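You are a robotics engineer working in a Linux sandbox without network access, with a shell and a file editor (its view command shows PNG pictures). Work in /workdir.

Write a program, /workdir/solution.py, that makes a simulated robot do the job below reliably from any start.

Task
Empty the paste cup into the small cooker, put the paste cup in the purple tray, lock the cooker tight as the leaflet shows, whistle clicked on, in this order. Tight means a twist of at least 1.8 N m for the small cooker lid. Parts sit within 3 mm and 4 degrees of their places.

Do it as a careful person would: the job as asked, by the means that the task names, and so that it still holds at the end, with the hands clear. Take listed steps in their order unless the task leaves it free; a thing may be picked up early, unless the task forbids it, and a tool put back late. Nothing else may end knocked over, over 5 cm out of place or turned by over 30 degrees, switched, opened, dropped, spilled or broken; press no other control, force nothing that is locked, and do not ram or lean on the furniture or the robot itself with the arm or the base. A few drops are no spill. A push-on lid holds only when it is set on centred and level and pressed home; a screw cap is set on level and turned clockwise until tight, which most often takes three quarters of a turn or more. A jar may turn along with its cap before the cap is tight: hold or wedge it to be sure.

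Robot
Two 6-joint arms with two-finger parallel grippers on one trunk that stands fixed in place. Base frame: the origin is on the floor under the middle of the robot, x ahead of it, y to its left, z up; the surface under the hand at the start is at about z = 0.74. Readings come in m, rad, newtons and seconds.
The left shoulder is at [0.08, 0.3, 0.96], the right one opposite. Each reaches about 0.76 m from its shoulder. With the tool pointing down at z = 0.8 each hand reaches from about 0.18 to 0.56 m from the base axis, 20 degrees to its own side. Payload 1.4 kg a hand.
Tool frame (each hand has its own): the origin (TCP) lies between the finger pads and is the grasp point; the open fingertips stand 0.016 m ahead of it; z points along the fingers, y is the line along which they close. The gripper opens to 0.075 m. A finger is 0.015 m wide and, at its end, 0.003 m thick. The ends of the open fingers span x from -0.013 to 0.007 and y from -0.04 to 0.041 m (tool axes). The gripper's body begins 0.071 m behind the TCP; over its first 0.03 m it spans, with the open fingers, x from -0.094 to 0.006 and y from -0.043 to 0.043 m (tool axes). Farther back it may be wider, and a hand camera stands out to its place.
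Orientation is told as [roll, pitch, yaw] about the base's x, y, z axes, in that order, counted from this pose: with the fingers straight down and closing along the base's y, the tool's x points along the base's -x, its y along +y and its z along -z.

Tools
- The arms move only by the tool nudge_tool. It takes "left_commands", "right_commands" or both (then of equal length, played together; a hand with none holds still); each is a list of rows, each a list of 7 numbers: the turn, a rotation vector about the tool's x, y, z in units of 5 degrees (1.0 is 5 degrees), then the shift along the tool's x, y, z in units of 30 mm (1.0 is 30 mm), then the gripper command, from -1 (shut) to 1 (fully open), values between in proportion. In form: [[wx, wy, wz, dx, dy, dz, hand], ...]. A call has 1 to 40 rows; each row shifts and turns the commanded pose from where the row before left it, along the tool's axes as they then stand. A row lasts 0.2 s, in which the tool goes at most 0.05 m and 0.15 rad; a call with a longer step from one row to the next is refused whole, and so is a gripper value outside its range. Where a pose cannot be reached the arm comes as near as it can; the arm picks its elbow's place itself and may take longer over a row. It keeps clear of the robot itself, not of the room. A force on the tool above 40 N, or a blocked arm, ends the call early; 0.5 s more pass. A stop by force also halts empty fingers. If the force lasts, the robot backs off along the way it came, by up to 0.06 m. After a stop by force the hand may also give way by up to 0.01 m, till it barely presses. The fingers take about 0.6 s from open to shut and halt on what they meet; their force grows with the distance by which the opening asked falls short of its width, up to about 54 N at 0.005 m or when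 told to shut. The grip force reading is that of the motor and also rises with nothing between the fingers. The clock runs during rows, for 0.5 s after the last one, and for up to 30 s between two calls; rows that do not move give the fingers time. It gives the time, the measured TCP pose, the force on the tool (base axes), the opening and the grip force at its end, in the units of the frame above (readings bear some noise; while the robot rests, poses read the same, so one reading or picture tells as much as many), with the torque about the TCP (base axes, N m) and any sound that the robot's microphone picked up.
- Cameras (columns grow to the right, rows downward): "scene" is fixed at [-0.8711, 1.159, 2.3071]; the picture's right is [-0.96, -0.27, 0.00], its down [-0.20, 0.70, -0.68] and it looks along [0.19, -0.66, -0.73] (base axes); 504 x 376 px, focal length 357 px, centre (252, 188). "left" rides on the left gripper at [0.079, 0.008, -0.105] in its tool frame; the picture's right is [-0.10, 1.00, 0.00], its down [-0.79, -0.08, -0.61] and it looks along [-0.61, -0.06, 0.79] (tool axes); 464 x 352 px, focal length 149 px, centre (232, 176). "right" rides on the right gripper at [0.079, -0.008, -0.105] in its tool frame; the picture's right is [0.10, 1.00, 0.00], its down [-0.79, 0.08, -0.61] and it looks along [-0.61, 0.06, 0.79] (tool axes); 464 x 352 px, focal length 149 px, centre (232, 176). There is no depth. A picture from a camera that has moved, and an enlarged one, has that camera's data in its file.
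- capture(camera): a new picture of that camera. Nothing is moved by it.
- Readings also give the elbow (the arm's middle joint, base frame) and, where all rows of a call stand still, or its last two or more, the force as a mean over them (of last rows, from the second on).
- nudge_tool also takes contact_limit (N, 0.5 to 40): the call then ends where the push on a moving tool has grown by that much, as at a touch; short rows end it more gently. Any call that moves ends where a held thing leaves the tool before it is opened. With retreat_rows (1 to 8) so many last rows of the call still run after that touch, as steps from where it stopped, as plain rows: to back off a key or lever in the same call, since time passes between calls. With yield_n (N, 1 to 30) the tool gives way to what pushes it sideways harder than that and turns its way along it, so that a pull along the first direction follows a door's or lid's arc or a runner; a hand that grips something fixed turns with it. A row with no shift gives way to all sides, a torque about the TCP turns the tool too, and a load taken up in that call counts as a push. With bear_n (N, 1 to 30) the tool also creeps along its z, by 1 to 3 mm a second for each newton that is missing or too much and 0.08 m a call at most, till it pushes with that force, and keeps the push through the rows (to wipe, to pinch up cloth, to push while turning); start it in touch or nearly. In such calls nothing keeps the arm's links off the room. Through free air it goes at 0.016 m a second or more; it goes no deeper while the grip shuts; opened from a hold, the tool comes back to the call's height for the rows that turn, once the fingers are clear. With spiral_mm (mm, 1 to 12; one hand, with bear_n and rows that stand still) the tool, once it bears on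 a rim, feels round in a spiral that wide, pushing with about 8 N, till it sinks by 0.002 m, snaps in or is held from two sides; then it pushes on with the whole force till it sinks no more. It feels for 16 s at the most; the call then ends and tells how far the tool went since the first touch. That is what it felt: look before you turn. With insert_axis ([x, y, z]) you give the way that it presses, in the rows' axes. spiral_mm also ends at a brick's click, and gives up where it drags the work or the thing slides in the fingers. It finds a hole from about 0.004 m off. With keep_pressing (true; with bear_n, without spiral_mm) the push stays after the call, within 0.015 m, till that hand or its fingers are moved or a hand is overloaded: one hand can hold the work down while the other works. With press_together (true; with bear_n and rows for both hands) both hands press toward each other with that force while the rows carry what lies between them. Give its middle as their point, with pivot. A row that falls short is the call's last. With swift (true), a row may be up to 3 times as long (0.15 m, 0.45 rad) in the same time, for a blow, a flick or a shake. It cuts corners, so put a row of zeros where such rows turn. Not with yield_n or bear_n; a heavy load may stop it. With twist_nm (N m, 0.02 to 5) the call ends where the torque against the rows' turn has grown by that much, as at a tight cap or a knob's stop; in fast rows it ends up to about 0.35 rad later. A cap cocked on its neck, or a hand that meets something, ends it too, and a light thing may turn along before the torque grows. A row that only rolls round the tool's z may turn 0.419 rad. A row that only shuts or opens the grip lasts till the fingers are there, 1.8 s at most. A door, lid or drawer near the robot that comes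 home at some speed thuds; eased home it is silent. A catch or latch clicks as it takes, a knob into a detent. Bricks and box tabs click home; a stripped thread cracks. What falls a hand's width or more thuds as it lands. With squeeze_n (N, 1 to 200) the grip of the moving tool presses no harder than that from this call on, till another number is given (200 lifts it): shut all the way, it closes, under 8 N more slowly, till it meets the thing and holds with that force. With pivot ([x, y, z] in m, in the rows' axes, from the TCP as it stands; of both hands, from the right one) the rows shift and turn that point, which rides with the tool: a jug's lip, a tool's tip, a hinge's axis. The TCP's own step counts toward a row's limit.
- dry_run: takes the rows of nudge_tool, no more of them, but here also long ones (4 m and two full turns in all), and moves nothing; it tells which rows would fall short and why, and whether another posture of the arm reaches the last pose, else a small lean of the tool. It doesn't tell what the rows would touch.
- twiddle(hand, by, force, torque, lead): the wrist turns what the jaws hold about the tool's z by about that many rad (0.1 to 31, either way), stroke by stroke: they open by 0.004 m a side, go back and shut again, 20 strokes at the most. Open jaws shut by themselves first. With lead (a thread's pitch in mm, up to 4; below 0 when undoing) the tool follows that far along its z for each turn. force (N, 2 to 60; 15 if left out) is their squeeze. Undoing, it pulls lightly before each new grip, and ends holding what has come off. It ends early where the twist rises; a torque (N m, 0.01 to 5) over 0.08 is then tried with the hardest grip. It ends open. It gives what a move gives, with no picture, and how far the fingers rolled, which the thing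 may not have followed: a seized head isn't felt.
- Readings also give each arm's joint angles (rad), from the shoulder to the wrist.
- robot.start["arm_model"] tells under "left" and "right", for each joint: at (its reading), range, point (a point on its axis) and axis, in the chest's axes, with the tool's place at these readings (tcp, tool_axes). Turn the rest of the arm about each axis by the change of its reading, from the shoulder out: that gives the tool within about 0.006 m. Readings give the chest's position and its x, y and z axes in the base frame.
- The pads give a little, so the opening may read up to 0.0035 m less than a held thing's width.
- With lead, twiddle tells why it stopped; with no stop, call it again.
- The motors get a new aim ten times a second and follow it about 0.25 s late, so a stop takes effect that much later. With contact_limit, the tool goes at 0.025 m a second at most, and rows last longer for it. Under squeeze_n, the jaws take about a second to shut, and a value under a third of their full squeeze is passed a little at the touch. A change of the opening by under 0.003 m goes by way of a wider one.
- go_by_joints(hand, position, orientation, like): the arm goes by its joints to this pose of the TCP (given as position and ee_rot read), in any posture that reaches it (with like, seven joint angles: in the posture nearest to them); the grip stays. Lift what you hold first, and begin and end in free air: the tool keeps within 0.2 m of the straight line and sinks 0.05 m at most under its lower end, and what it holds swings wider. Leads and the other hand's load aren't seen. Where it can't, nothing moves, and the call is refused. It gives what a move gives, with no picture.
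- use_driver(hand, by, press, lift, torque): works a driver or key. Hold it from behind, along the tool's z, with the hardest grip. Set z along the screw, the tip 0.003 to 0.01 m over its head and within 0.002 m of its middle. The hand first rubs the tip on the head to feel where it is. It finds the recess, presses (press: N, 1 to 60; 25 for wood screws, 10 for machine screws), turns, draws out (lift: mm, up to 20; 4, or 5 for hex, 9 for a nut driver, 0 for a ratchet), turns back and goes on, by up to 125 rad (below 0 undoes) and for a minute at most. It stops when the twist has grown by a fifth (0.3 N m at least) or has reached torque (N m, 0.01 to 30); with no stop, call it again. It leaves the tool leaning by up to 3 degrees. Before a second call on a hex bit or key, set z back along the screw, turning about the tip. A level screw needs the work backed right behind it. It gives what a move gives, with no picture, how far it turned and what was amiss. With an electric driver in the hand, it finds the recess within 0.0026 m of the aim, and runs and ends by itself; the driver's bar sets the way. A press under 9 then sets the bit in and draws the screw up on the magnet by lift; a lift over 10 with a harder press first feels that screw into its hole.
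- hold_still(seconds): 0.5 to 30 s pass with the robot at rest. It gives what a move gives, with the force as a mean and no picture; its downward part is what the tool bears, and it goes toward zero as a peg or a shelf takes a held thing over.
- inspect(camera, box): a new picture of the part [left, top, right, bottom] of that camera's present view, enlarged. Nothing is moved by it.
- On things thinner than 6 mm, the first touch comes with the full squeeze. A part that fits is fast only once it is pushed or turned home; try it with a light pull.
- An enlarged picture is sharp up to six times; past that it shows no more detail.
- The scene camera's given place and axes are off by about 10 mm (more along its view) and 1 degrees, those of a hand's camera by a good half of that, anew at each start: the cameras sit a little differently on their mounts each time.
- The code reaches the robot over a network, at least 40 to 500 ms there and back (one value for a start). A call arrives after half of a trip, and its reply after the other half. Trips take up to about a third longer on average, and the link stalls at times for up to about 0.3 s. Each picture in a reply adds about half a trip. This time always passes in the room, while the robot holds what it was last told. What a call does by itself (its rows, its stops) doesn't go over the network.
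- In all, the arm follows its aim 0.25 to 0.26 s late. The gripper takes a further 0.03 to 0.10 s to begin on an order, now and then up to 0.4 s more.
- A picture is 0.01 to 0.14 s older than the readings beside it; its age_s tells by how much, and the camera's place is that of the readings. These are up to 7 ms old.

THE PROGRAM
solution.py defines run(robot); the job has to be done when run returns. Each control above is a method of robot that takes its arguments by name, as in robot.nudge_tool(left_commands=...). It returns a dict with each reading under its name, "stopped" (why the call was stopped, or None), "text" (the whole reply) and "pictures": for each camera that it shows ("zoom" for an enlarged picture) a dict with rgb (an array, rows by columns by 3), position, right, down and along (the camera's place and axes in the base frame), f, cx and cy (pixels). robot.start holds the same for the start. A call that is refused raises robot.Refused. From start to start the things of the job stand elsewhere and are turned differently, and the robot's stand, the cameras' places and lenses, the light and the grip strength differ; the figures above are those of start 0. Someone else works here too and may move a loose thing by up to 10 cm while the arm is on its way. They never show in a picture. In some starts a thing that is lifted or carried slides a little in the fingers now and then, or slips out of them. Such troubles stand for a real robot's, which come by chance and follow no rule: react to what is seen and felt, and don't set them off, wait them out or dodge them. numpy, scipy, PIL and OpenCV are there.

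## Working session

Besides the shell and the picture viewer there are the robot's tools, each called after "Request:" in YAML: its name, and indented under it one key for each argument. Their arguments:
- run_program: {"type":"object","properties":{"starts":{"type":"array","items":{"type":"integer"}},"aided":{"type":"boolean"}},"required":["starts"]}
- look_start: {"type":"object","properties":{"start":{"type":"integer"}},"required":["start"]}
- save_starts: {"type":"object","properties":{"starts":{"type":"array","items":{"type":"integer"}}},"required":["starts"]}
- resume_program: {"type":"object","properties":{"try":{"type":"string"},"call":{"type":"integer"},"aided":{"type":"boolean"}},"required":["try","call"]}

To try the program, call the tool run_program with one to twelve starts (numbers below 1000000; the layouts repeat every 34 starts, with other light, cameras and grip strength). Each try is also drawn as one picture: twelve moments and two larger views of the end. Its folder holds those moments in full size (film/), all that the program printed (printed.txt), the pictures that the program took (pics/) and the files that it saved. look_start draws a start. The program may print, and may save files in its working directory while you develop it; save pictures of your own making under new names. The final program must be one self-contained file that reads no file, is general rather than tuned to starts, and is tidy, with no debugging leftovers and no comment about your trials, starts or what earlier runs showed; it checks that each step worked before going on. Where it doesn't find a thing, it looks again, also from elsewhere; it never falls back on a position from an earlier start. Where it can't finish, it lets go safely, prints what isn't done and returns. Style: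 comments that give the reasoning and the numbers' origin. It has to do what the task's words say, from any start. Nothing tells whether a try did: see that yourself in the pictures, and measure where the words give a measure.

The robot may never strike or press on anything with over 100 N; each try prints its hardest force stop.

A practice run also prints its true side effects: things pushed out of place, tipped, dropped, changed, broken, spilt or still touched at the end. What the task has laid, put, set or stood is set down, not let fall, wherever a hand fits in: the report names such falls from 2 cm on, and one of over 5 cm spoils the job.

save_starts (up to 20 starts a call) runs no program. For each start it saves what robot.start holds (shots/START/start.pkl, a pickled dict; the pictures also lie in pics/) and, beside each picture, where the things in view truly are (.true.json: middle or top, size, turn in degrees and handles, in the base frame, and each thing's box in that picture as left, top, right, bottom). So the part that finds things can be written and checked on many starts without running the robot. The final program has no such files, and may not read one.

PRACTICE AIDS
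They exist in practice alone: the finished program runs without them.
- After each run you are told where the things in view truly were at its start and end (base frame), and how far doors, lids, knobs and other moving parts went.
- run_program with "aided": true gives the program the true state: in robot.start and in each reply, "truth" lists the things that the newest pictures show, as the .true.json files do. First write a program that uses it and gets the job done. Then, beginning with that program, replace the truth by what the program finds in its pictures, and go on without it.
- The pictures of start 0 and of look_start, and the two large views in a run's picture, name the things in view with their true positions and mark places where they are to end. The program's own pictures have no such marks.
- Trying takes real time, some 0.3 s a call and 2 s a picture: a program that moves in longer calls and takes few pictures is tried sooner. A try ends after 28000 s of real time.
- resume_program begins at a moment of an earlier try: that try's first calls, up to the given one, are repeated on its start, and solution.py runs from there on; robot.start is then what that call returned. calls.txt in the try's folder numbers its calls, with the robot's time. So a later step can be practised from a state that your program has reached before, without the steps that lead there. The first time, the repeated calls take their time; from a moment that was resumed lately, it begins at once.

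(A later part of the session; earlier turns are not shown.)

```bash
cd /workdir; cat src/00_head.py src/10_geometry.py src/20_arm.py
```

```text
"""Load and lock a small pressure cooker with two arms and their hand cameras."""
import contextlib
import itertools

import cv2
import numpy as np
from scipy.linalg import null_space
from scipy.spatial.distance import cdist
from scipy.spatial.transform import Rotation

TABLE = 0.74  # height of the table top, from the robot's description
DEG = np.pi / 180


class Trouble(Exception):
    """A step did not go as planned. The work goes on with a fresh look, from the step `redo` if one is named."""

    def __init__(self, what, redo=None):
        super().__init__(what)
        self.redo = redo


class NoWay(Trouble):
    """An arm has found no free way, or was halted short of the robot itself."""
# ------------------------------------------------------------------ geometry
# Poses are 4 x 4 matrices; all helpers also take stacks of them.

def turn(axis, angle):
    """A rotation about the x (0), y (1) or z (2) axis."""
    angle = np.asarray(angle, float)
    pose = np.tile(np.eye(4), angle.shape + (1, 1))
    i, j = (axis + 1) % 3, (axis + 2) % 3
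    pose[..., i, i] = pose[..., j, j] = np.cos(angle)
    pose[..., j, i] = np.sin(angle)
    pose[..., i, j] = -np.sin(angle)
    return pose


def vectors(*parts):
    return np.stack(np.broadcast_arrays(*parts), -1).astype(float)


def shift(x=0.0, y=0.0, z=0.0):
    offset = vectors(x, y, z)
    pose = np.tile(np.eye(4), offset.shape[:-1] + (1, 1))
    pose[..., :3, 3] = offset
    return pose


def upright(x, y, z, yaw=0.0):
    return shift(x, y, z) @ turn(2, yaw)


def small_move(step):
    """The pose for a rotation vector and a shift, given as six numbers."""
    step = np.asarray(step, float)
    pose = shift(*np.moveaxis(step[..., 3:], -1, 0))
    pose[..., :3, :3] = Rotation.from_rotvec(step[..., :3]).as_matrix()
    return pose


def invert(pose):
    return np.linalg.inv(pose)


def difference(a, b):
    """Rotation vector and shift that lead from a to b, in a's axes."""
    step = invert(a) @ b
    return np.concatenate([Rotation.from_matrix(step[..., :3, :3]).as_rotvec(), step[..., :3, 3]], -1)


def place(pose, points):
    """Points given in the pose's frame, in its parent's frame."""
    return points @ np.swapaxes(pose[..., :3, :3], -1, -2) + pose[..., None, :3, 3]


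def origin(pose):
    return pose[..., :3, 3]


def heading(pose):
    return np.arctan2(pose[..., 1, 0], pose[..., 0, 0])


def attitude(pose):
    """A pose without its shift."""
    return shift(*-origin(pose)) @ pose


def lean(pose):
    return np.arccos(np.clip(pose[..., 2, 2], -1, 1))


def length(vector):
    return np.linalg.norm(vector, axis=-1)


def unit(vector):
    return vector / (length(vector)[..., None] + 1e-12)


def screws(axes, points):
    """Columns (spin, velocity at the base origin) for unit turns about lines."""
    return np.hstack([axes, np.cross(points, axes)]).T


UP = np.array([0.0, 0.0, 1.0])
DOWN = turn(1, np.pi)  # the tool's axes with the fingers straight down


def hand(x, y, z, yaw, tilt):
    """A tool pose whose fingers point `tilt` off straight down, toward `yaw`."""
    return upright(x, y, z, yaw) @ turn(1, -np.asarray(tilt)) @ DOWN
# ---------------------------------------------------------------------- arms

JOINTS = [0, 1, 3, 4, 5, 6]  # of the seven reported joints, the third is fixed
OPEN = 0.075
# How far a joint rests behind its command after a move (friction over stiffness, and play), and its stiffness
# in N m per rad. Both come from the joints' step responses; the lag is refined while the arm works.
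LAG = np.array([0.6, 1.15, 0.9, 0.9, 0.75, 0.6]) * DEG
STIFFNESS = np.array([80.0, 80.0, 80.0, 10.0, 10.0, 10.0])
PLAY = np.array([0.19, 0.07, 0.04, 0.04, 0.15, 0.0]) * DEG  # by this a link trails its motor, as the cameras measure
SCATTER = 0.7 * DEG  # sticking and slipping never changes the lag by more than this
SHOULDER = np.eye(6)[1]  # a positive turn of it lowers the hand


class Arm:
    """Kinematics and command state of one arm.

    Joint angles are base, shoulder, elbow, wrist pitch, wrist yaw and roll. They are always the true
    ones: the motors' readings less their play, plus `offset`. The cameras calibrate that offset, the pose
    of the arm's `foot`, and the `mount` of its camera.
    """

    def __init__(self, start, name):
        self.name = name
        self.side = 1 if name == "left" else -1
        model, chest = start["arm_model"][name], np.array(start["chest position"])
        point, axis = np.array(model["point"])[JOINTS] + chest, np.array(model["axis"])[JOINTS]
        tool = shift(*(chest + model["tcp"]))
        tool[:3, :3] = Rotation.from_matrix(np.transpose(model["tool_axes"])).as_matrix()
        wrist = point[5] + axis[5] * ((point[4] - point[5]) @ axis[5])  # where the last two axes cross
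        self.base = np.r_[point[0, :2], point[1, 2]]
        self.foot = shift(*self.base)
        self.links = length(np.diff([self.base, *point[1:4], wrist], axis=0))
        self.wrist_to_tool = (origin(tool) - wrist) @ tool[:3, :3]
        self.offset, self.play = np.zeros(6), np.zeros(6)
        # The model's readings and ranges, carried over to the angles used here.
        self.q = self.solve(tool)
        self.sign = np.sign((self.screws()[:3].T * axis).sum(1))
        self.zero = self.q - self.sign * np.array(model["at"])[JOINTS]
        self.limits = np.sort(self.zero + self.sign * np.array(model["range"])[JOINTS].T, axis=0)
        self.limits[0, 2] = 15 * DEG  # a straighter elbow has no reach left to correct with
        self.reading = self.sensed(start)
        self.read(start)
        self.command = self.q.copy()
        self.opening = OPEN
        self.lag, self.bias = LAG.copy(), np.zeros(6)  # the bias is the lead that the arm's own weight takes
        self.force, self.point = np.zeros(3), np.zeros(3)  # what the tool is to exert, and where on it (tool axes)
        self.travel = np.zeros(6)  # of each joint, since the last picture
        self.snags = []  # postures in which the robot's guard has halted it before the body
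        # The camera's nominal mount, from the robot's description.
        along = np.array([-0.610, -0.060 * self.side, 0.790])
        right = np.array([-0.060 * self.side, 0.610, 0.0])
        self.mount = shift(0.0792, 0.0079 * self.side, -0.1048)
        self.mount[:3, :3] = np.transpose([v / length(v) for v in (right, np.cross(along, right), along)])

    def sensed(self, reply):
        """The motors' angles, from the reported tool pose, which has finer digits than the joint readings."""
        pose = shift(*reply[self.name + "_position"] - self.base)
        pose[:3, :3] = Rotation.from_euler("xyz", reply[self.name + "_ee_rot"]).as_matrix()
        return self.solve(self.foot @ pose @ DOWN)

    def read(self, reply):
        before, self.reading = self.reading, self.sensed(reply)
        self.play = np.clip(self.play + self.reading - before, -PLAY, PLAY)
        self.q = self.reading - self.play + self.offset
        self.width = reply[self.name + "_width"]
        self.wrench = np.r_[reply[self.name + "_wrist_torque"],
                            reply.get(self.name + "_mean force", reply[self.name + "_contact_force"])]

    def chain(self, q):
        """The tool pose, and the places of base, shoulder, elbow, wrist pitch joint and wrist centre."""
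        base, shoulder, elbow, pitch, yaw, roll = np.moveaxis(q, -1, 0)
        slope = vectors(0, shoulder, shoulder + elbow, shoulder + elbow + pitch + np.pi / 2)
        out, drop = (np.cumsum(np.insert(self.links * f(slope), 0, 0, axis=-1), -1) for f in (np.cos, np.sin))
        points = vectors(out * np.cos(base)[..., None], out * np.sin(base)[..., None], -drop)
        tool = turn(2, base) @ turn(1, shoulder + elbow + pitch) @ turn(0, yaw) @ DOWN @ turn(2, roll)
        tool[..., :3, 3] = points[..., 4, :] + tool[..., :3, :3] @ self.wrist_to_tool
        return self.foot @ tool, place(self.foot, points)

    def tool(self, q=None):
        return self.chain(self.q if q is None else q)[0]

    def camera(self):
        return self.tool() @ self.mount

    def solve(self, tool):
        """Joint angles for tool poses, elbow up. A pose out of reach gives a straight elbow."""
        tool = invert(self.foot) @ tool
        x, y, z = np.moveaxis(origin(tool) - tool[..., :3, :3] @ self.wrist_to_tool, -1, 0)
        base = np.arctan2(y, x)
        seen = turn(2, -base) @ tool
        slope, yaw = np.arctan2(-seen[..., 0, 2], -seen[..., 2, 2]), np.arcsin(np.clip(seen[..., 1, 2], -1, 1))
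        roll = heading(DOWN @ turn(0, -yaw) @ turn(1, -slope) @ seen)
        first, upper, fore, last = self.links
        out, drop = np.hypot(x, y) - first + last * np.sin(slope), -z - last * np.cos(slope)
        elbow = np.arccos(np.clip((out**2 + drop**2 - upper**2 - fore**2) / (2 * upper * fore), -1, 1))
        shoulder = np.arctan2(drop, out) - np.arctan2(fore * np.sin(elbow), upper + fore * np.cos(elbow))
        return vectors(base, shoulder, elbow, slope - shoulder - elbow, yaw, roll)

    def slack(self, q):
        """The angle by which a posture stays inside the joint ranges; negative if it does not."""
        q = q - self.offset
        return np.minimum(q - self.limits[0], self.limits[1] - q).min(-1)

    def screws(self, q=None):
        q = self.q if q is None else q
        tool, points = self.chain(q)
        link = self.foot @ turn(2, q[0]) @ turn(1, q[1:4].sum())
        axes = np.array([self.foot[:3, 2], link[:3, 1], link[:3, 1], link[:3, 1], link[:3, 0], tool[:3, 2]])
        return screws(axes, points[[0, 1, 2, 3, 4, 4]])

    def jacobian(self, q, point):
        """The velocity of a point on the tool (tool axes) for each joint."""
        twist, at = self.screws(q), place(self.tool(q), np.array([point]))[0]
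        return twist[3:] + np.cross(twist[:3].T, at).T

    def deflection(self, q, force, point):
        """How far the command must lead the joints for a point on the tool to exert a force."""
        return force @ self.jacobian(q, point) / STIFFNESS

    def sag(self, q):
        return self.deflection(q, self.force, self.point)

    def lead(self):
        """How far the command leads each joint, beyond what its weight and the tool's force take."""
        return self.command - (self.q - self.offset) - self.sag(self.q) - self.bias

    def aim(self, q, lead=0.0):
        """The command for a posture. With no lead, friction holds the joints equally well both ways."""
        return np.clip(q - self.offset + self.sag(q) + self.bias + lead, *self.limits)

    def commands(self, path):
        """Commands that make the soft, sticky joints follow a path, and how each joint is driven at its end.

        A joint only moves once its command leads it by the friction lag, so the lead swings over to that
        lag as soon as the path asks for about 0.15 degrees in a new direction.
        """
        last, lead, commands, driven = self.q, self.lead(), [], np.zeros(6)
        for q in path:
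            change, last = q - last, q
            lead = lead + 14 * change
            driven = np.where(abs(change) < 1e-9, driven, np.sign(lead) * (abs(lead) >= self.lag))
            lead = np.clip(lead, -self.lag, self.lag)
            commands.append(self.aim(q, lead))
        return np.array(commands), driven

    def learn(self, driven):
        """After a move through free air, each driven joint shows its lag. What is no mere scatter counts in full."""
        surprise = (self.lead() - driven * self.lag) * abs(driven)
        scatter = np.clip(surprise, -SCATTER, SCATTER)
        self.bias = self.bias + surprise - 0.7 * scatter
        self.lag = np.clip(self.lag + 0.1 * scatter * driven, 0.6 * LAG, 1.6 * LAG)


def paced(arm, path, pace):
    """Resample a joint path into rows that start and end gently; pace 1 is about 0.2 m a second."""
    tools = arm.tool(path)
    steps = difference(tools[:-1], tools[1:])
    cost = np.max([length(steps[:, :3]) / 0.13, length(steps[:, 3:]) / 0.04,
                   abs(np.diff(path, axis=0)).max(1) / 0.16], axis=0) + 1e-9
    way = np.r_[0, np.cumsum(cost)]
    count = int(way[-1] / pace) + 3
    speed = np.minimum(np.minimum(np.arange(count) + 1, count - np.arange(count)), 3)
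    marks = np.cumsum(speed) / speed.sum() * way[-1]
    return np.transpose([np.interp(marks, way, joint) for joint in path.T])


class Motors:
    """Sends joint commands to the robot as rows and keeps the arms' readings up to date."""

    def __init__(self, robot):
        self.robot = robot
        self.arms = [Arm(robot.start, name) for name in ("left", "right")]
        self.heard = ""

    def take(self, reply):
        for arm in self.arms:
            before = arm.q
            arm.read(reply)
            arm.travel += abs(arm.q - before)
        self.heard += " ".join(line for line in reply["text"].splitlines() if "heard" in line)

    def send(self, commands, rest=1):
        """Play {arm: joint commands} together, then rest for some rows."""
        count = max(map(len, commands.values())) + rest
        poses = {}
        for arm, goals in commands.items():
            goals = np.vstack([arm.command, *goals])
            poses[arm] = arm.tool(goals[np.minimum(np.arange(count + 1), len(goals) - 1)])
            arm.command = goals[-1]
        steps = {arm: difference(pose[:-1], pose[1:]) for arm, pose in poses.items()}
        # A row may turn 0.15 rad and go 0.05 m; longer ones are cut into equal parts.
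        parts = np.max([np.maximum(length(s[:, :3]) / 0.145, length(s[:, 3:]) / 0.048) for s in steps.values()], 0)
        rows = {arm: [] for arm in steps}
        for arm, (index, n) in itertools.product(steps, enumerate(parts.astype(int) + 1)):
            spin, way = steps[arm][index, :3] / n, steps[arm][index, 3:] / n
            for part in range(n):
                along = Rotation.from_rotvec(-spin * part).apply(way)
                rows[arm].append(np.r_[spin / (5 * DEG), along / 0.03, 2 * arm.opening / OPEN - 1].tolist())
        for first in range(0, len(rows[arm]), 40):
            reply = self.robot.nudge_tool(**{a.name + "_commands": r[first:first + 40] for a, r in rows.items()})
            self.take(reply)
            self.check(reply, commands)

    def check(self, reply, arms):
        """An arm that would meet the robot falls short without a stop. Either way its command is taken back."""
        notes = {line.split()[0]: line for line in reply["text"].splitlines() if "would meet" in line}
        for arm in arms:
            if reply["stopped"] or arm.name in notes:
                arm.command = arm.reading.copy()
            if "body" in notes.get(arm.name, ""):
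                arm.snags.append(arm.q)
        if reply["stopped"]:
            raise Trouble(reply["stopped"])
        if notes:
            raise NoWay("an arm came too close to the robot")

    def follow(self, paths, pace=1.0, touch=False):
        """Move along {arm: joint path}. With `touch` the arm may end in contact, which teaches nothing."""
        plans = {arm: arm.commands(paced(arm, np.vstack([arm.q, path]), pace)) for arm, path in paths.items()}
        self.send({arm: plan[0] for arm, plan in plans.items()})
        if not touch:
            for arm, (_, driven) in plans.items():
                arm.learn(driven)

    def adjust(self, arm, change):
        """Move joints by tiny angles: each must first take up its friction lag in that direction."""
        way, lead = np.sign(change), arm.lead()
        lead = np.where(way == 0, lead, way * np.maximum(0.9 * arm.lag, way * lead))
        self.send({arm: [arm.aim(arm.q + change, lead)]})
        arm.learn(way)

    def sink(self, arm, point, depth):
        """Lower a point of the tool at 2 cm a second with the shoulder alone.

        Whatever friction does, the point then stays on one known arc. Each millimetre that it is
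        stopped short presses with about 0.4 N.
        """
        angles = np.linspace(0, -depth / arm.jacobian(arm.q, point)[2, 1], int(abs(depth) / 0.004) + 2)
        self.send({arm: [arm.aim(arm.q + angle * SHOULDER, arm.lag * SHOULDER) for angle in angles]})

    def exert(self, arm, force, point):
        """Change the force that a point of the tool exerts, in a few even steps."""
        before = arm.sag(arm.q)
        arm.force, arm.point = force, point
        goal = np.clip(arm.command + arm.sag(arm.q) - before, *arm.limits)
        self.send({arm: np.linspace(arm.command, goal, 5)[1:]})

    def jaws(self, arm, opening):
        """Set the opening while the arm rests without pushing."""
        arm.opening = opening
        try:
            self.send({arm: [arm.aim(arm.q)]}, rest=3)
        except Trouble:  # the jolt of letting go of something fixed can halt the fingers
            self.send({arm: [arm.aim(arm.q)]}, rest=3)
```

```bash
cd /workdir; cat src/30_things.py
```

```text
# -------------------------------------------------------------------- things
# Each thing has its frame at the middle of its foot, with x along its handle. Sizes are the parts' own,
# measured on them.

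GREY, PURPLE, YELLOW, STEEL, RED, DARK, WHITE, GLOSS, ANY = range(9)  # colour features; ANY expects nothing


def ring(radius, z, count):
    angle = (np.arange(count) + 0.5) * 2 * np.pi / count
    return vectors(radius * np.cos(angle), radius * np.sin(angle), z)


class Drum:
    """An upright cylinder, or a ring if it has a hole."""

    def __init__(self, radius, low, high, hole=-1.0):
        self.radius, self.low, self.high, self.hole = radius, low, high, hole

    def sideways(self, x, y):
        out = np.hypot(x, y)
        return np.maximum(out - self.radius, self.hole - out)

    def distance(self, points):
        side = self.sideways(points[..., 0], points[..., 1])
        level = np.maximum(points[..., 2] - self.high, self.low - points[..., 2])
        return np.hypot(np.maximum(side, 0), np.maximum(level, 0)) + np.minimum(np.maximum(side, level), 0)

    def skin(self):
        count = int(self.radius / 0.003) + 6
        return np.vstack([ring(self.radius, z, count) for z in (self.low, self.high)])


class Block(Drum):
    """A box, given by its spans along x and y."""

    def __init__(self, xs, ys, low, high):
        self.xs, self.ys, self.low, self.high = xs, ys, low, high

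    def sideways(self, x, y):
        x, y = np.maximum(self.xs[0] - x, x - self.xs[1]), np.maximum(self.ys[0] - y, y - self.ys[1])
        return np.hypot(np.maximum(x, 0), np.maximum(y, 0)) + np.minimum(np.maximum(x, y), 0)

    def skin(self):
        return np.array(list(itertools.product(np.linspace(*self.xs, 6), self.ys, (self.low, self.high))))


# An outline is a function of the eye's place in the thing's frame. It gives one row for each edge point:
# the point, the outward normal, the tangent, the feature found inside, and how far inside to test it.

def edge_rows(points, normals, tangents, feature, inset):
    points, normals, tangents = np.broadcast_arrays(points, normals, tangents)
    return np.hstack([points, normals, tangents, np.tile([feature, inset], (len(points), 1))])


def wall(points, normals, high, feature, inset):
    """An upright wall's outline is its foot where it faces the eye, and its top where it faces away."""
    def outline(eye):
        facing = ((eye - points) * normals).sum(1) > 0
        seen = np.c_[points[:, :2], np.where(facing == (eye[2] > points[:, 2]), points[:, 2], high)]
        return edge_rows(seen, normals, np.cross([0, 0, 1], normals), feature, inset)
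    return outline


def arc(radius, z, feature, inset, count=40):
    """The foot of a round wall, on the side that faces the eye."""
    def outline(eye):
        angle = np.arctan2(eye[1], eye[0]) + np.linspace(-0.9, 0.9, count) * np.arccos(min(radius / length(eye[:2]), 1))
        normals = vectors(np.cos(angle), np.sin(angle), 0)
        rows = edge_rows(radius * normals + [0, 0, z], normals, np.cross([0, 0, 1], normals), feature, inset)
        return rows if length(eye[:2]) > 0.4 * abs(eye[2] - z) + radius else rows[:0]  # hidden from above
    return outline


def circle(radius, low, high, feature, inset, count=60, hole=False):
    return wall(ring(radius, low, count), ring(-1.0 if hole else 1.0, 0, count), high, feature, inset)


def border(corners, feature, inset, spacing=0.008):
    """A wall through corners (x, y, low, high) that run anticlockwise, and its mirror image about x."""
    corners, points, normals = np.array(corners), [], []
    for a, b in zip(corners, corners[1:]):
        count = int(length((b - a)[:2]) / spacing) + 1
        points += [a + (b - a) * (i + 0.5) / count for i in range(count)]
        normals += [np.array([b[1] - a[1], a[0] - b[0], 0]) / length((b - a)[:2])] * count
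    points, normals = np.vstack([points, np.multiply(points, [1, -1, 1, 1])]), np.array(normals)
    return wall(points[:, :3], np.vstack([normals, normals * [1, -1, 1]]), points[:, 3], feature, inset)


def flanks(xs, ys, low, high, feature=ANY):
    """The two upright lines at which a wall through some points turns away from the eye."""
    corners = vectors(xs, ys, 0)
    middle = corners.mean(0)

    def outline(eye):
        rays, sight = (corners - eye)[:, :2], (middle - eye)[:2]
        angle = np.arctan2(rays @ [-sight[1], sight[0]], rays @ sight)
        points = corners[np.repeat([angle.argmin(), angle.argmax()], 5)]
        rows = edge_rows(points + vectors(0, 0, np.tile(np.linspace(low, high, 5), 2)), points - middle, [0, 0, 1], feature, 0.004)
        return rows if length(rays).min() > 0.6 * abs(eye[2] - high) else rows[:0]  # too short from above
    return outline


def silhouette(profile, feature, inset, count):
    """The outline of a convex turned shape from any side; its profile is given as corners (radius, z)."""
    corners = np.vstack([ring(radius, z, 48) for radius, z in profile])

    def outline(eye):
        rays, sight = corners - eye, corners.mean(0) - eye
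        flat = rays @ null_space(sight[None]) / (rays @ sight)[:, None]
        hull = cv2.convexHull(flat.astype(np.float32), returnPoints=False)[:, 0]
        hull = np.r_[hull, hull[0]]
        way = np.r_[0, np.cumsum(length(np.diff(flat[hull], axis=0)))]
        at = np.interp((np.arange(count) + 0.5) / count * way[-1], way, np.arange(len(hull)))
        first, second = corners[hull[at.astype(int)]], corners[hull[at.astype(int) + 1]]
        points = first + (at % 1)[:, None] * (second - first)
        return edge_rows(points, points - corners.mean(0), unit(second - first), feature, inset)
    return outline


class Thing:
    """A part with its shape for planning (`solids`), for finding (`spots`) and for measuring (`edges`).

    `spots` are (feature, points, weight) that do not depend on how it is turned. `pose` is relative to
    `parent`: an arm's tool, another thing, or None for the base frame. Once it has been `handled`, it may
    have fallen into one of its odd `stances` on the floor; a tall thing then shows its `side` spots.
    """

    def __init__(self, name, solids, spots, edges, turns=False, weight=0.0, centre=(0, 0, 0), stances=None, side=None):
        self.name, self.solids, self.spots, self.edges, self.turns = name, solids, spots, edges, turns
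        self.weight, self.centre, self.stances, self.side = weight, np.array([centre], float), stances, side
        self.pose = self.parent = self.taken = None  # the last is the point of it at which the jaws have shut
        self.hidden = self.handled = self.fallen = self.full = False
        self.skin = np.vstack([solid.skin() for solid in solids]) if solids else None
        self.size = length(self.skin).max() if solids else 0.0

    def world(self):
        if self.parent is None:
            return self.pose
        return (self.parent.tool() if isinstance(self.parent, Arm) else self.parent.world()) @ self.pose

    def holder(self):
        return self.parent if isinstance(self.parent, Arm) else None

    def outline(self, eye):
        """All edge rows, with their normals turned square to the line of sight."""
        rows = np.vstack([edge(eye) for edge in self.edges])
        square = unit(np.cross(rows[:, 6:9], rows[:, :3] - eye))
        rows[:, 3:6] = square * np.sign((square * rows[:, 3:6]).sum(1))[:, None]
        return rows

    def distance(self, points):
        return np.min([solid.distance(points) for solid in self.solids], axis=0)


TRAY_FLOOR = 0.004
TRAY_HALF = np.array([0.11, 0.155])
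GASKET_REST = 0.014  # the gasket waits on four posts, which stand crosswise in the tray
GASKET_RADIUS = 0.0765  # of the middle of its section
POT_TOP = 0.108
GASKET_SEAT = 0.105  # the ledge inside the pot's rim
LID_SEAT = 0.098  # the skirt of a seated lid reaches 10 mm below the pot's rim
PIN_TOP, WHISTLE_SEAT = 0.0485, 0.0355  # above the lid's foot
HANDLE_END = 0.2138


def handle(low, high):
    """Solids and outlines of the long handle, which the pot and the lid have alike."""
    corners = np.array([(HANDLE_END, 0), (HANDLE_END, 0.0085), (0.2072, 0.0139), (0.14, 0.0124), (0.115, 0.0177), (0.09, 0.0184)])
    ends = flanks(*np.vstack([corners, corners * [1, -1]]).T, low + 0.003, high - 0.003, GLOSS)

    def tip(eye):
        rows = ends(eye)
        return rows[rows[:, 0] > 0.2]
    return ([Block((0.071, 0.125), (-0.0185, 0.0185), low, high), Block((0.12, HANDLE_END), (-0.014, 0.014), low, high)],
            [border([(x, y, low, high) for x, y in corners], GLOSS, 0.005), tip])


def lying(radius, pivot, tilt):
    """A round thing on its side, at all headings about a point of its axis."""
    return turn(2, np.arange(0, 360, 20) * DEG) @ shift(-pivot, 0, radius) @ turn(1, tilt * DEG)


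def back(radius, heights):
    """Points along the upper side of a thing that is `lying`."""
    across = np.array([-0.55, 0, 0.55])[:, None]
    return vectors(-radius * np.cos(across), radius * np.sin(across), heights).reshape(-1, 3)


def halo(radius, z):
    """A level ring about a point on the axis of a thing that is `lying`."""
    return ring(radius, 0, 12)[:, ::-1] + [0, 0, z]


def leaning(radius):
    """A flat round thing with one edge on the floor and the other up on something, at all headings."""
    way, tilt = np.arange(0, 360, 30)[:, None] * DEG, np.array([7, 14, 22, 31, 41]) * DEG
    return (turn(2, way) @ shift(z=radius * np.sin(tilt)) @ turn(1, tilt) @ turn(2, -way)).reshape(-1, 4, 4)


def make_things():
    # Upright steel walls mirror the table, so only their upper faces look grey.
    blocks, edges = handle(0.0737, 0.0888)
    pot = Thing(
        "pot",
        [Drum(0.076, 0, 0.1), Drum(0.0845, 0.101, 0.108), Block((-0.104, -0.075), (-0.023, 0.023), 0.077, 0.086), *blocks],
        [(GREY, ring(0.079, 0.107, 24), 1), (GREY, ring(0.06, 0.107, 12), -0.4), (GREY, ring(0.098, 0.107, 16), -0.6)],
        [circle(0.0842, 0.1075, 0.108, GREY, 0.004), circle(0.0738, 0.1028, 0.1056, GREY, 0.004, 48, hole=True), *edges,
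         flanks(*ring(0.0759, 0, 120).T[:2], 0.015, 0.07), arc(0.0752, 0.0078, ANY, 0.004, 12),
         border([(-0.088, 0.023, 0.0783, 0.085), (-0.104, 0.023, 0.0783, 0.085), (-0.104, 0, 0.0783, 0.085)], GREY, 0.005)],
        turns=True)
    blocks, edges = handle(0.017, 0.0316)
    lid = Thing(
        "lid",
        [Drum(0.089, 0, 0.016), Drum(0.05, 0.01, 0.025), Drum(0.004, 0.02, 0.05),
         Block((0.1, 0.195), (-0.0107, 0.0107), 0, 0.017), *blocks],
        [(GREY, ring(0.035, 0.025, 8), 0.5), (GREY, ring(0.064, 0.02, 20), 0.5), (GREY, ring(0.105, 0.006, 24), -1)],
        [circle(0.0866, 0.0131, 0.0167, GREY, 0.005, 72), arc(0.0882, 0, ANY, 0.004, 24), *edges,
         border([(0.19, 0.0107, 0.001, 0.017), (0.11, 0.0107, 0.001, 0.017)], GLOSS, 0.005)],
        turns=True, weight=3.2, centre=(0.06, 0, 0.02), stances=leaning(0.089))
    gasket = Thing(
        "gasket", [Drum(0.0805, 0, 0.006, hole=0.0725)],
        [(DARK, ring(GASKET_RADIUS, 0.003, 24), 1), (DARK, ring(0.063, 0.003, 12), -0.5),
         (DARK, ring(0.09, 0.003, 12), -0.5)],
        [circle(0.0805, 0.0005, 0.0041, DARK, 0.004), circle(0.0721, 0.0005, 0.0041, DARK, 0.004, hole=True)],
        weight=0.2, stances=leaning(0.0805))
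    cup = Thing(
        "cup", [Drum(0.028, 0, 0.072)],
        [(YELLOW, ring(0.018, 0.072, 12), 1), (YELLOW, ring(0.038, 0.072, 12), -1)],
        [circle(0.0274, 0.0715, 0.0715, STEEL, 0.004, 36),
         silhouette([(0.0232, 0), (0.0247, 0.002), (0.0276, 0.0715)], STEEL, 0.004, 28)],
        weight=1.0, centre=(0, 0, 0.03), stances=lying(0.0247, 0.036, 87.6),
        side=[(STEEL, back(0.026, [0.006, 0.026, 0.046, 0.066]), 1), (STEEL, halo(0.05, 0.036) * [1, 0.8, 1], -1)])
    whistle = Thing(
        "whistle", [Drum(0.014, 0, 0.018), Drum(0.011, 0.018, 0.031)],
        [(RED, ring(0.006, 0.029, 6), 1), (RED, ring(0.024, 0.025, 10), -1)],
        [silhouette([(0.0111, 0.0192), (0.0111, 0.029), (0.0092, 0.0306), (0.003, 0.031)], RED, 0.004, 36),
         silhouette([(0.012, 0), (0.014, 0.003), (0.014, 0.015), (0.0111, 0.0192)], ANY, 0.004, 24)],
        weight=0.6, centre=(0, 0, 0.012), stances=lying(0.015, 0.025, 93),
        side=[(RED, back(0.011, [0.024, 0.028]), 1), (RED, halo(0.022, 0.025), -1),
              (GREY, back(0.014, [0.005, 0.012]), 0.4), (GREY, halo(0.03, 0.015), -0.4)])
    cup.full = True
    sides = [[(0.1092, 0), (0.1092, 0.14)], [(0.095, 0.1542), (-0.095, 0.1542)], [(-0.1092, 0.14), (-0.1092, 0)]]
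    tray = Thing(
        "tray",
        [Block((x - 0.004, x + 0.004), (-0.155, 0.155), 0, 0.014) for x in (-0.106, 0.106)]
        + [Block((-0.11, 0.11), (y - 0.004, y + 0.004), 0, 0.014) for y in (-0.151, 0.151)],
        [(PURPLE, ring(r, 0, int(110 * r) + 3), 2.5 * r * (1 - (r / 0.18)**2)) for r in np.arange(0.015, 0.21, 0.02)],
        [border([(x, y, 0.009, 0.009) for x, y in side], PURPLE, 0.006, 0.012) for side in sides], turns=True)
    # The gasket's posts and the leaflet are only ever obstacles. The leaflet is a tent card that faces the robot.
    spans = [((middle - 0.01, middle + 0.01), (-0.003, 0.003)) for middle in (-GASKET_RADIUS, GASKET_RADIUS)]
    posts = Thing("posts", [Block(*span[::way], 0, GASKET_REST) for span in spans for way in (1, -1)], [], [])

    def face(ys, zs):
        return vectors(0.364 * np.array(zs)[:, None], ys, np.array(zs)[:, None]).reshape(-1, 3)
    across, upward = np.linspace(-0.2, 0.2, 12), np.linspace(0.01, 0.25, 8)
    leaflet = Thing(
        "leaflet", [Block((x, 0.2), (-0.24, 0.24), 0, top) for x, top in ((-0.012, 0.09), (0.02, 0.18), (0.05, 0.27))],
        [(WHITE, face(across, upward), 1), (WHITE, face(across, [0.008]), 0.5), (GREY, face(across, [0]) - [0.012, 0, 0], -0.6),
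         (WHITE, face([-0.2, 0.2], upward), 0.4), (WHITE, face([-0.225, 0.225], upward), -0.4)], [])
    return tray, pot, lid, cup, gasket, whistle, posts, leaflet


# A finger's section at some heights along the tool's z: its thickness at the camera's side (x = 5.6 mm)
# and the x of its far edge, in mm.
FINGER_Z = np.array([-62, -41, -33, -25, -17, -9, -1, 7, 13.4, 15.5])
FINGER_THICKNESS = np.array([22, 20.3, 17, 13.6, 10.1, 7.1, 5.8, 4.3, 3.1, 1.5])
FINGER_FAR = np.array([-85, -55, -47.3, -40.8, -34.3, -28.1, -21.5, -13.4, -6.9, -4.4])


def finger_edges(width, side, z):
    """Points on a finger's outer near edge, inner near edge and far edge."""
    inner = width * 500 - 0.12
    return [vectors(x, side * y, z) / 1000 for x, y in (
        (5.6, inner + np.interp(z, FINGER_Z, FINGER_THICKNESS)), (5.6, inner),
        (np.interp(z, FINGER_Z, FINGER_FAR), inner + 0.041 * (15 - z)))]


def make_fingers(arm):
    """The fingers as a thing of known place, by which the camera's mount is calibrated."""
    def outline(_):
        rows = []
        for side in (-1, 1):
            near = finger_edges(arm.width, side, np.linspace(-38, 12.5, 30))[0]
            far = finger_edges(arm.width, side, np.linspace(-23, 12, 22))[2]
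            tip = vectors(0.0051, side * (arm.width / 2 + np.array([0.0006, 0.0009, 0.0012])), 0.016)
            for points, normal in ((near, [0, side, 0]), (far, [0, -side, 0]), (tip, [0, 0, 1])):
                rows.append(edge_rows(points, normal, np.gradient(points, axis=0) * 1000, DARK, 0.0015))
        return np.vstack(rows)
    fingers = Thing("fingers", [], [], [outline])
    fingers.pose, fingers.parent = np.eye(4), arm
    return fingers


def balls(points, radius):
    return np.concatenate([points, np.broadcast_to(radius, points.shape[:-1])[..., None]], -1)


def hand_parts(width):
    """The hand as convex groups of balls (x, y, z, radius) in tool axes; the fingers come first."""
    parts = []
    for side in (-1, 1):
        outer, inner, far = finger_edges(width, side, FINGER_Z)
        parts.append(balls(np.vstack([outer, inner, far, (outer + far)[:5] / 2]), 0.0005))
    body = itertools.product(np.linspace(-0.08, -0.008, 4), np.linspace(-0.04, 0.04, 4), [-0.085])
    return parts + [balls(np.array(list(body)), 0.017), balls(vectors(-0.044, 0, [-0.115, -0.14, -0.166]), 0.034),
                    np.array([[0.086, 0, -0.113, 0.02], [0.055, 0, -0.125, 0.01], [0.025, 0, -0.125, 0.01]])]


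def link_parts(joints):
    """Upper arm, forearm and wrist link as rows of balls in the base frame."""
    parts = []
    for first, count, radius in ((1, 5, 0.04), (2, 7, 0.035), (3, 2, 0.038)):
        a, b = joints[..., first:first + 1, :], joints[..., first + 1:first + 2, :]
        parts.append(balls(a + (b - a) * np.linspace(0, 1, count)[:, None], radius))
    return parts


def arm_parts(arm, q, width):
    tool, joints = arm.chain(q)
    return [balls(place(tool, part[:, :3]), part[:, 3]) for part in hand_parts(width)] + link_parts(joints)
```

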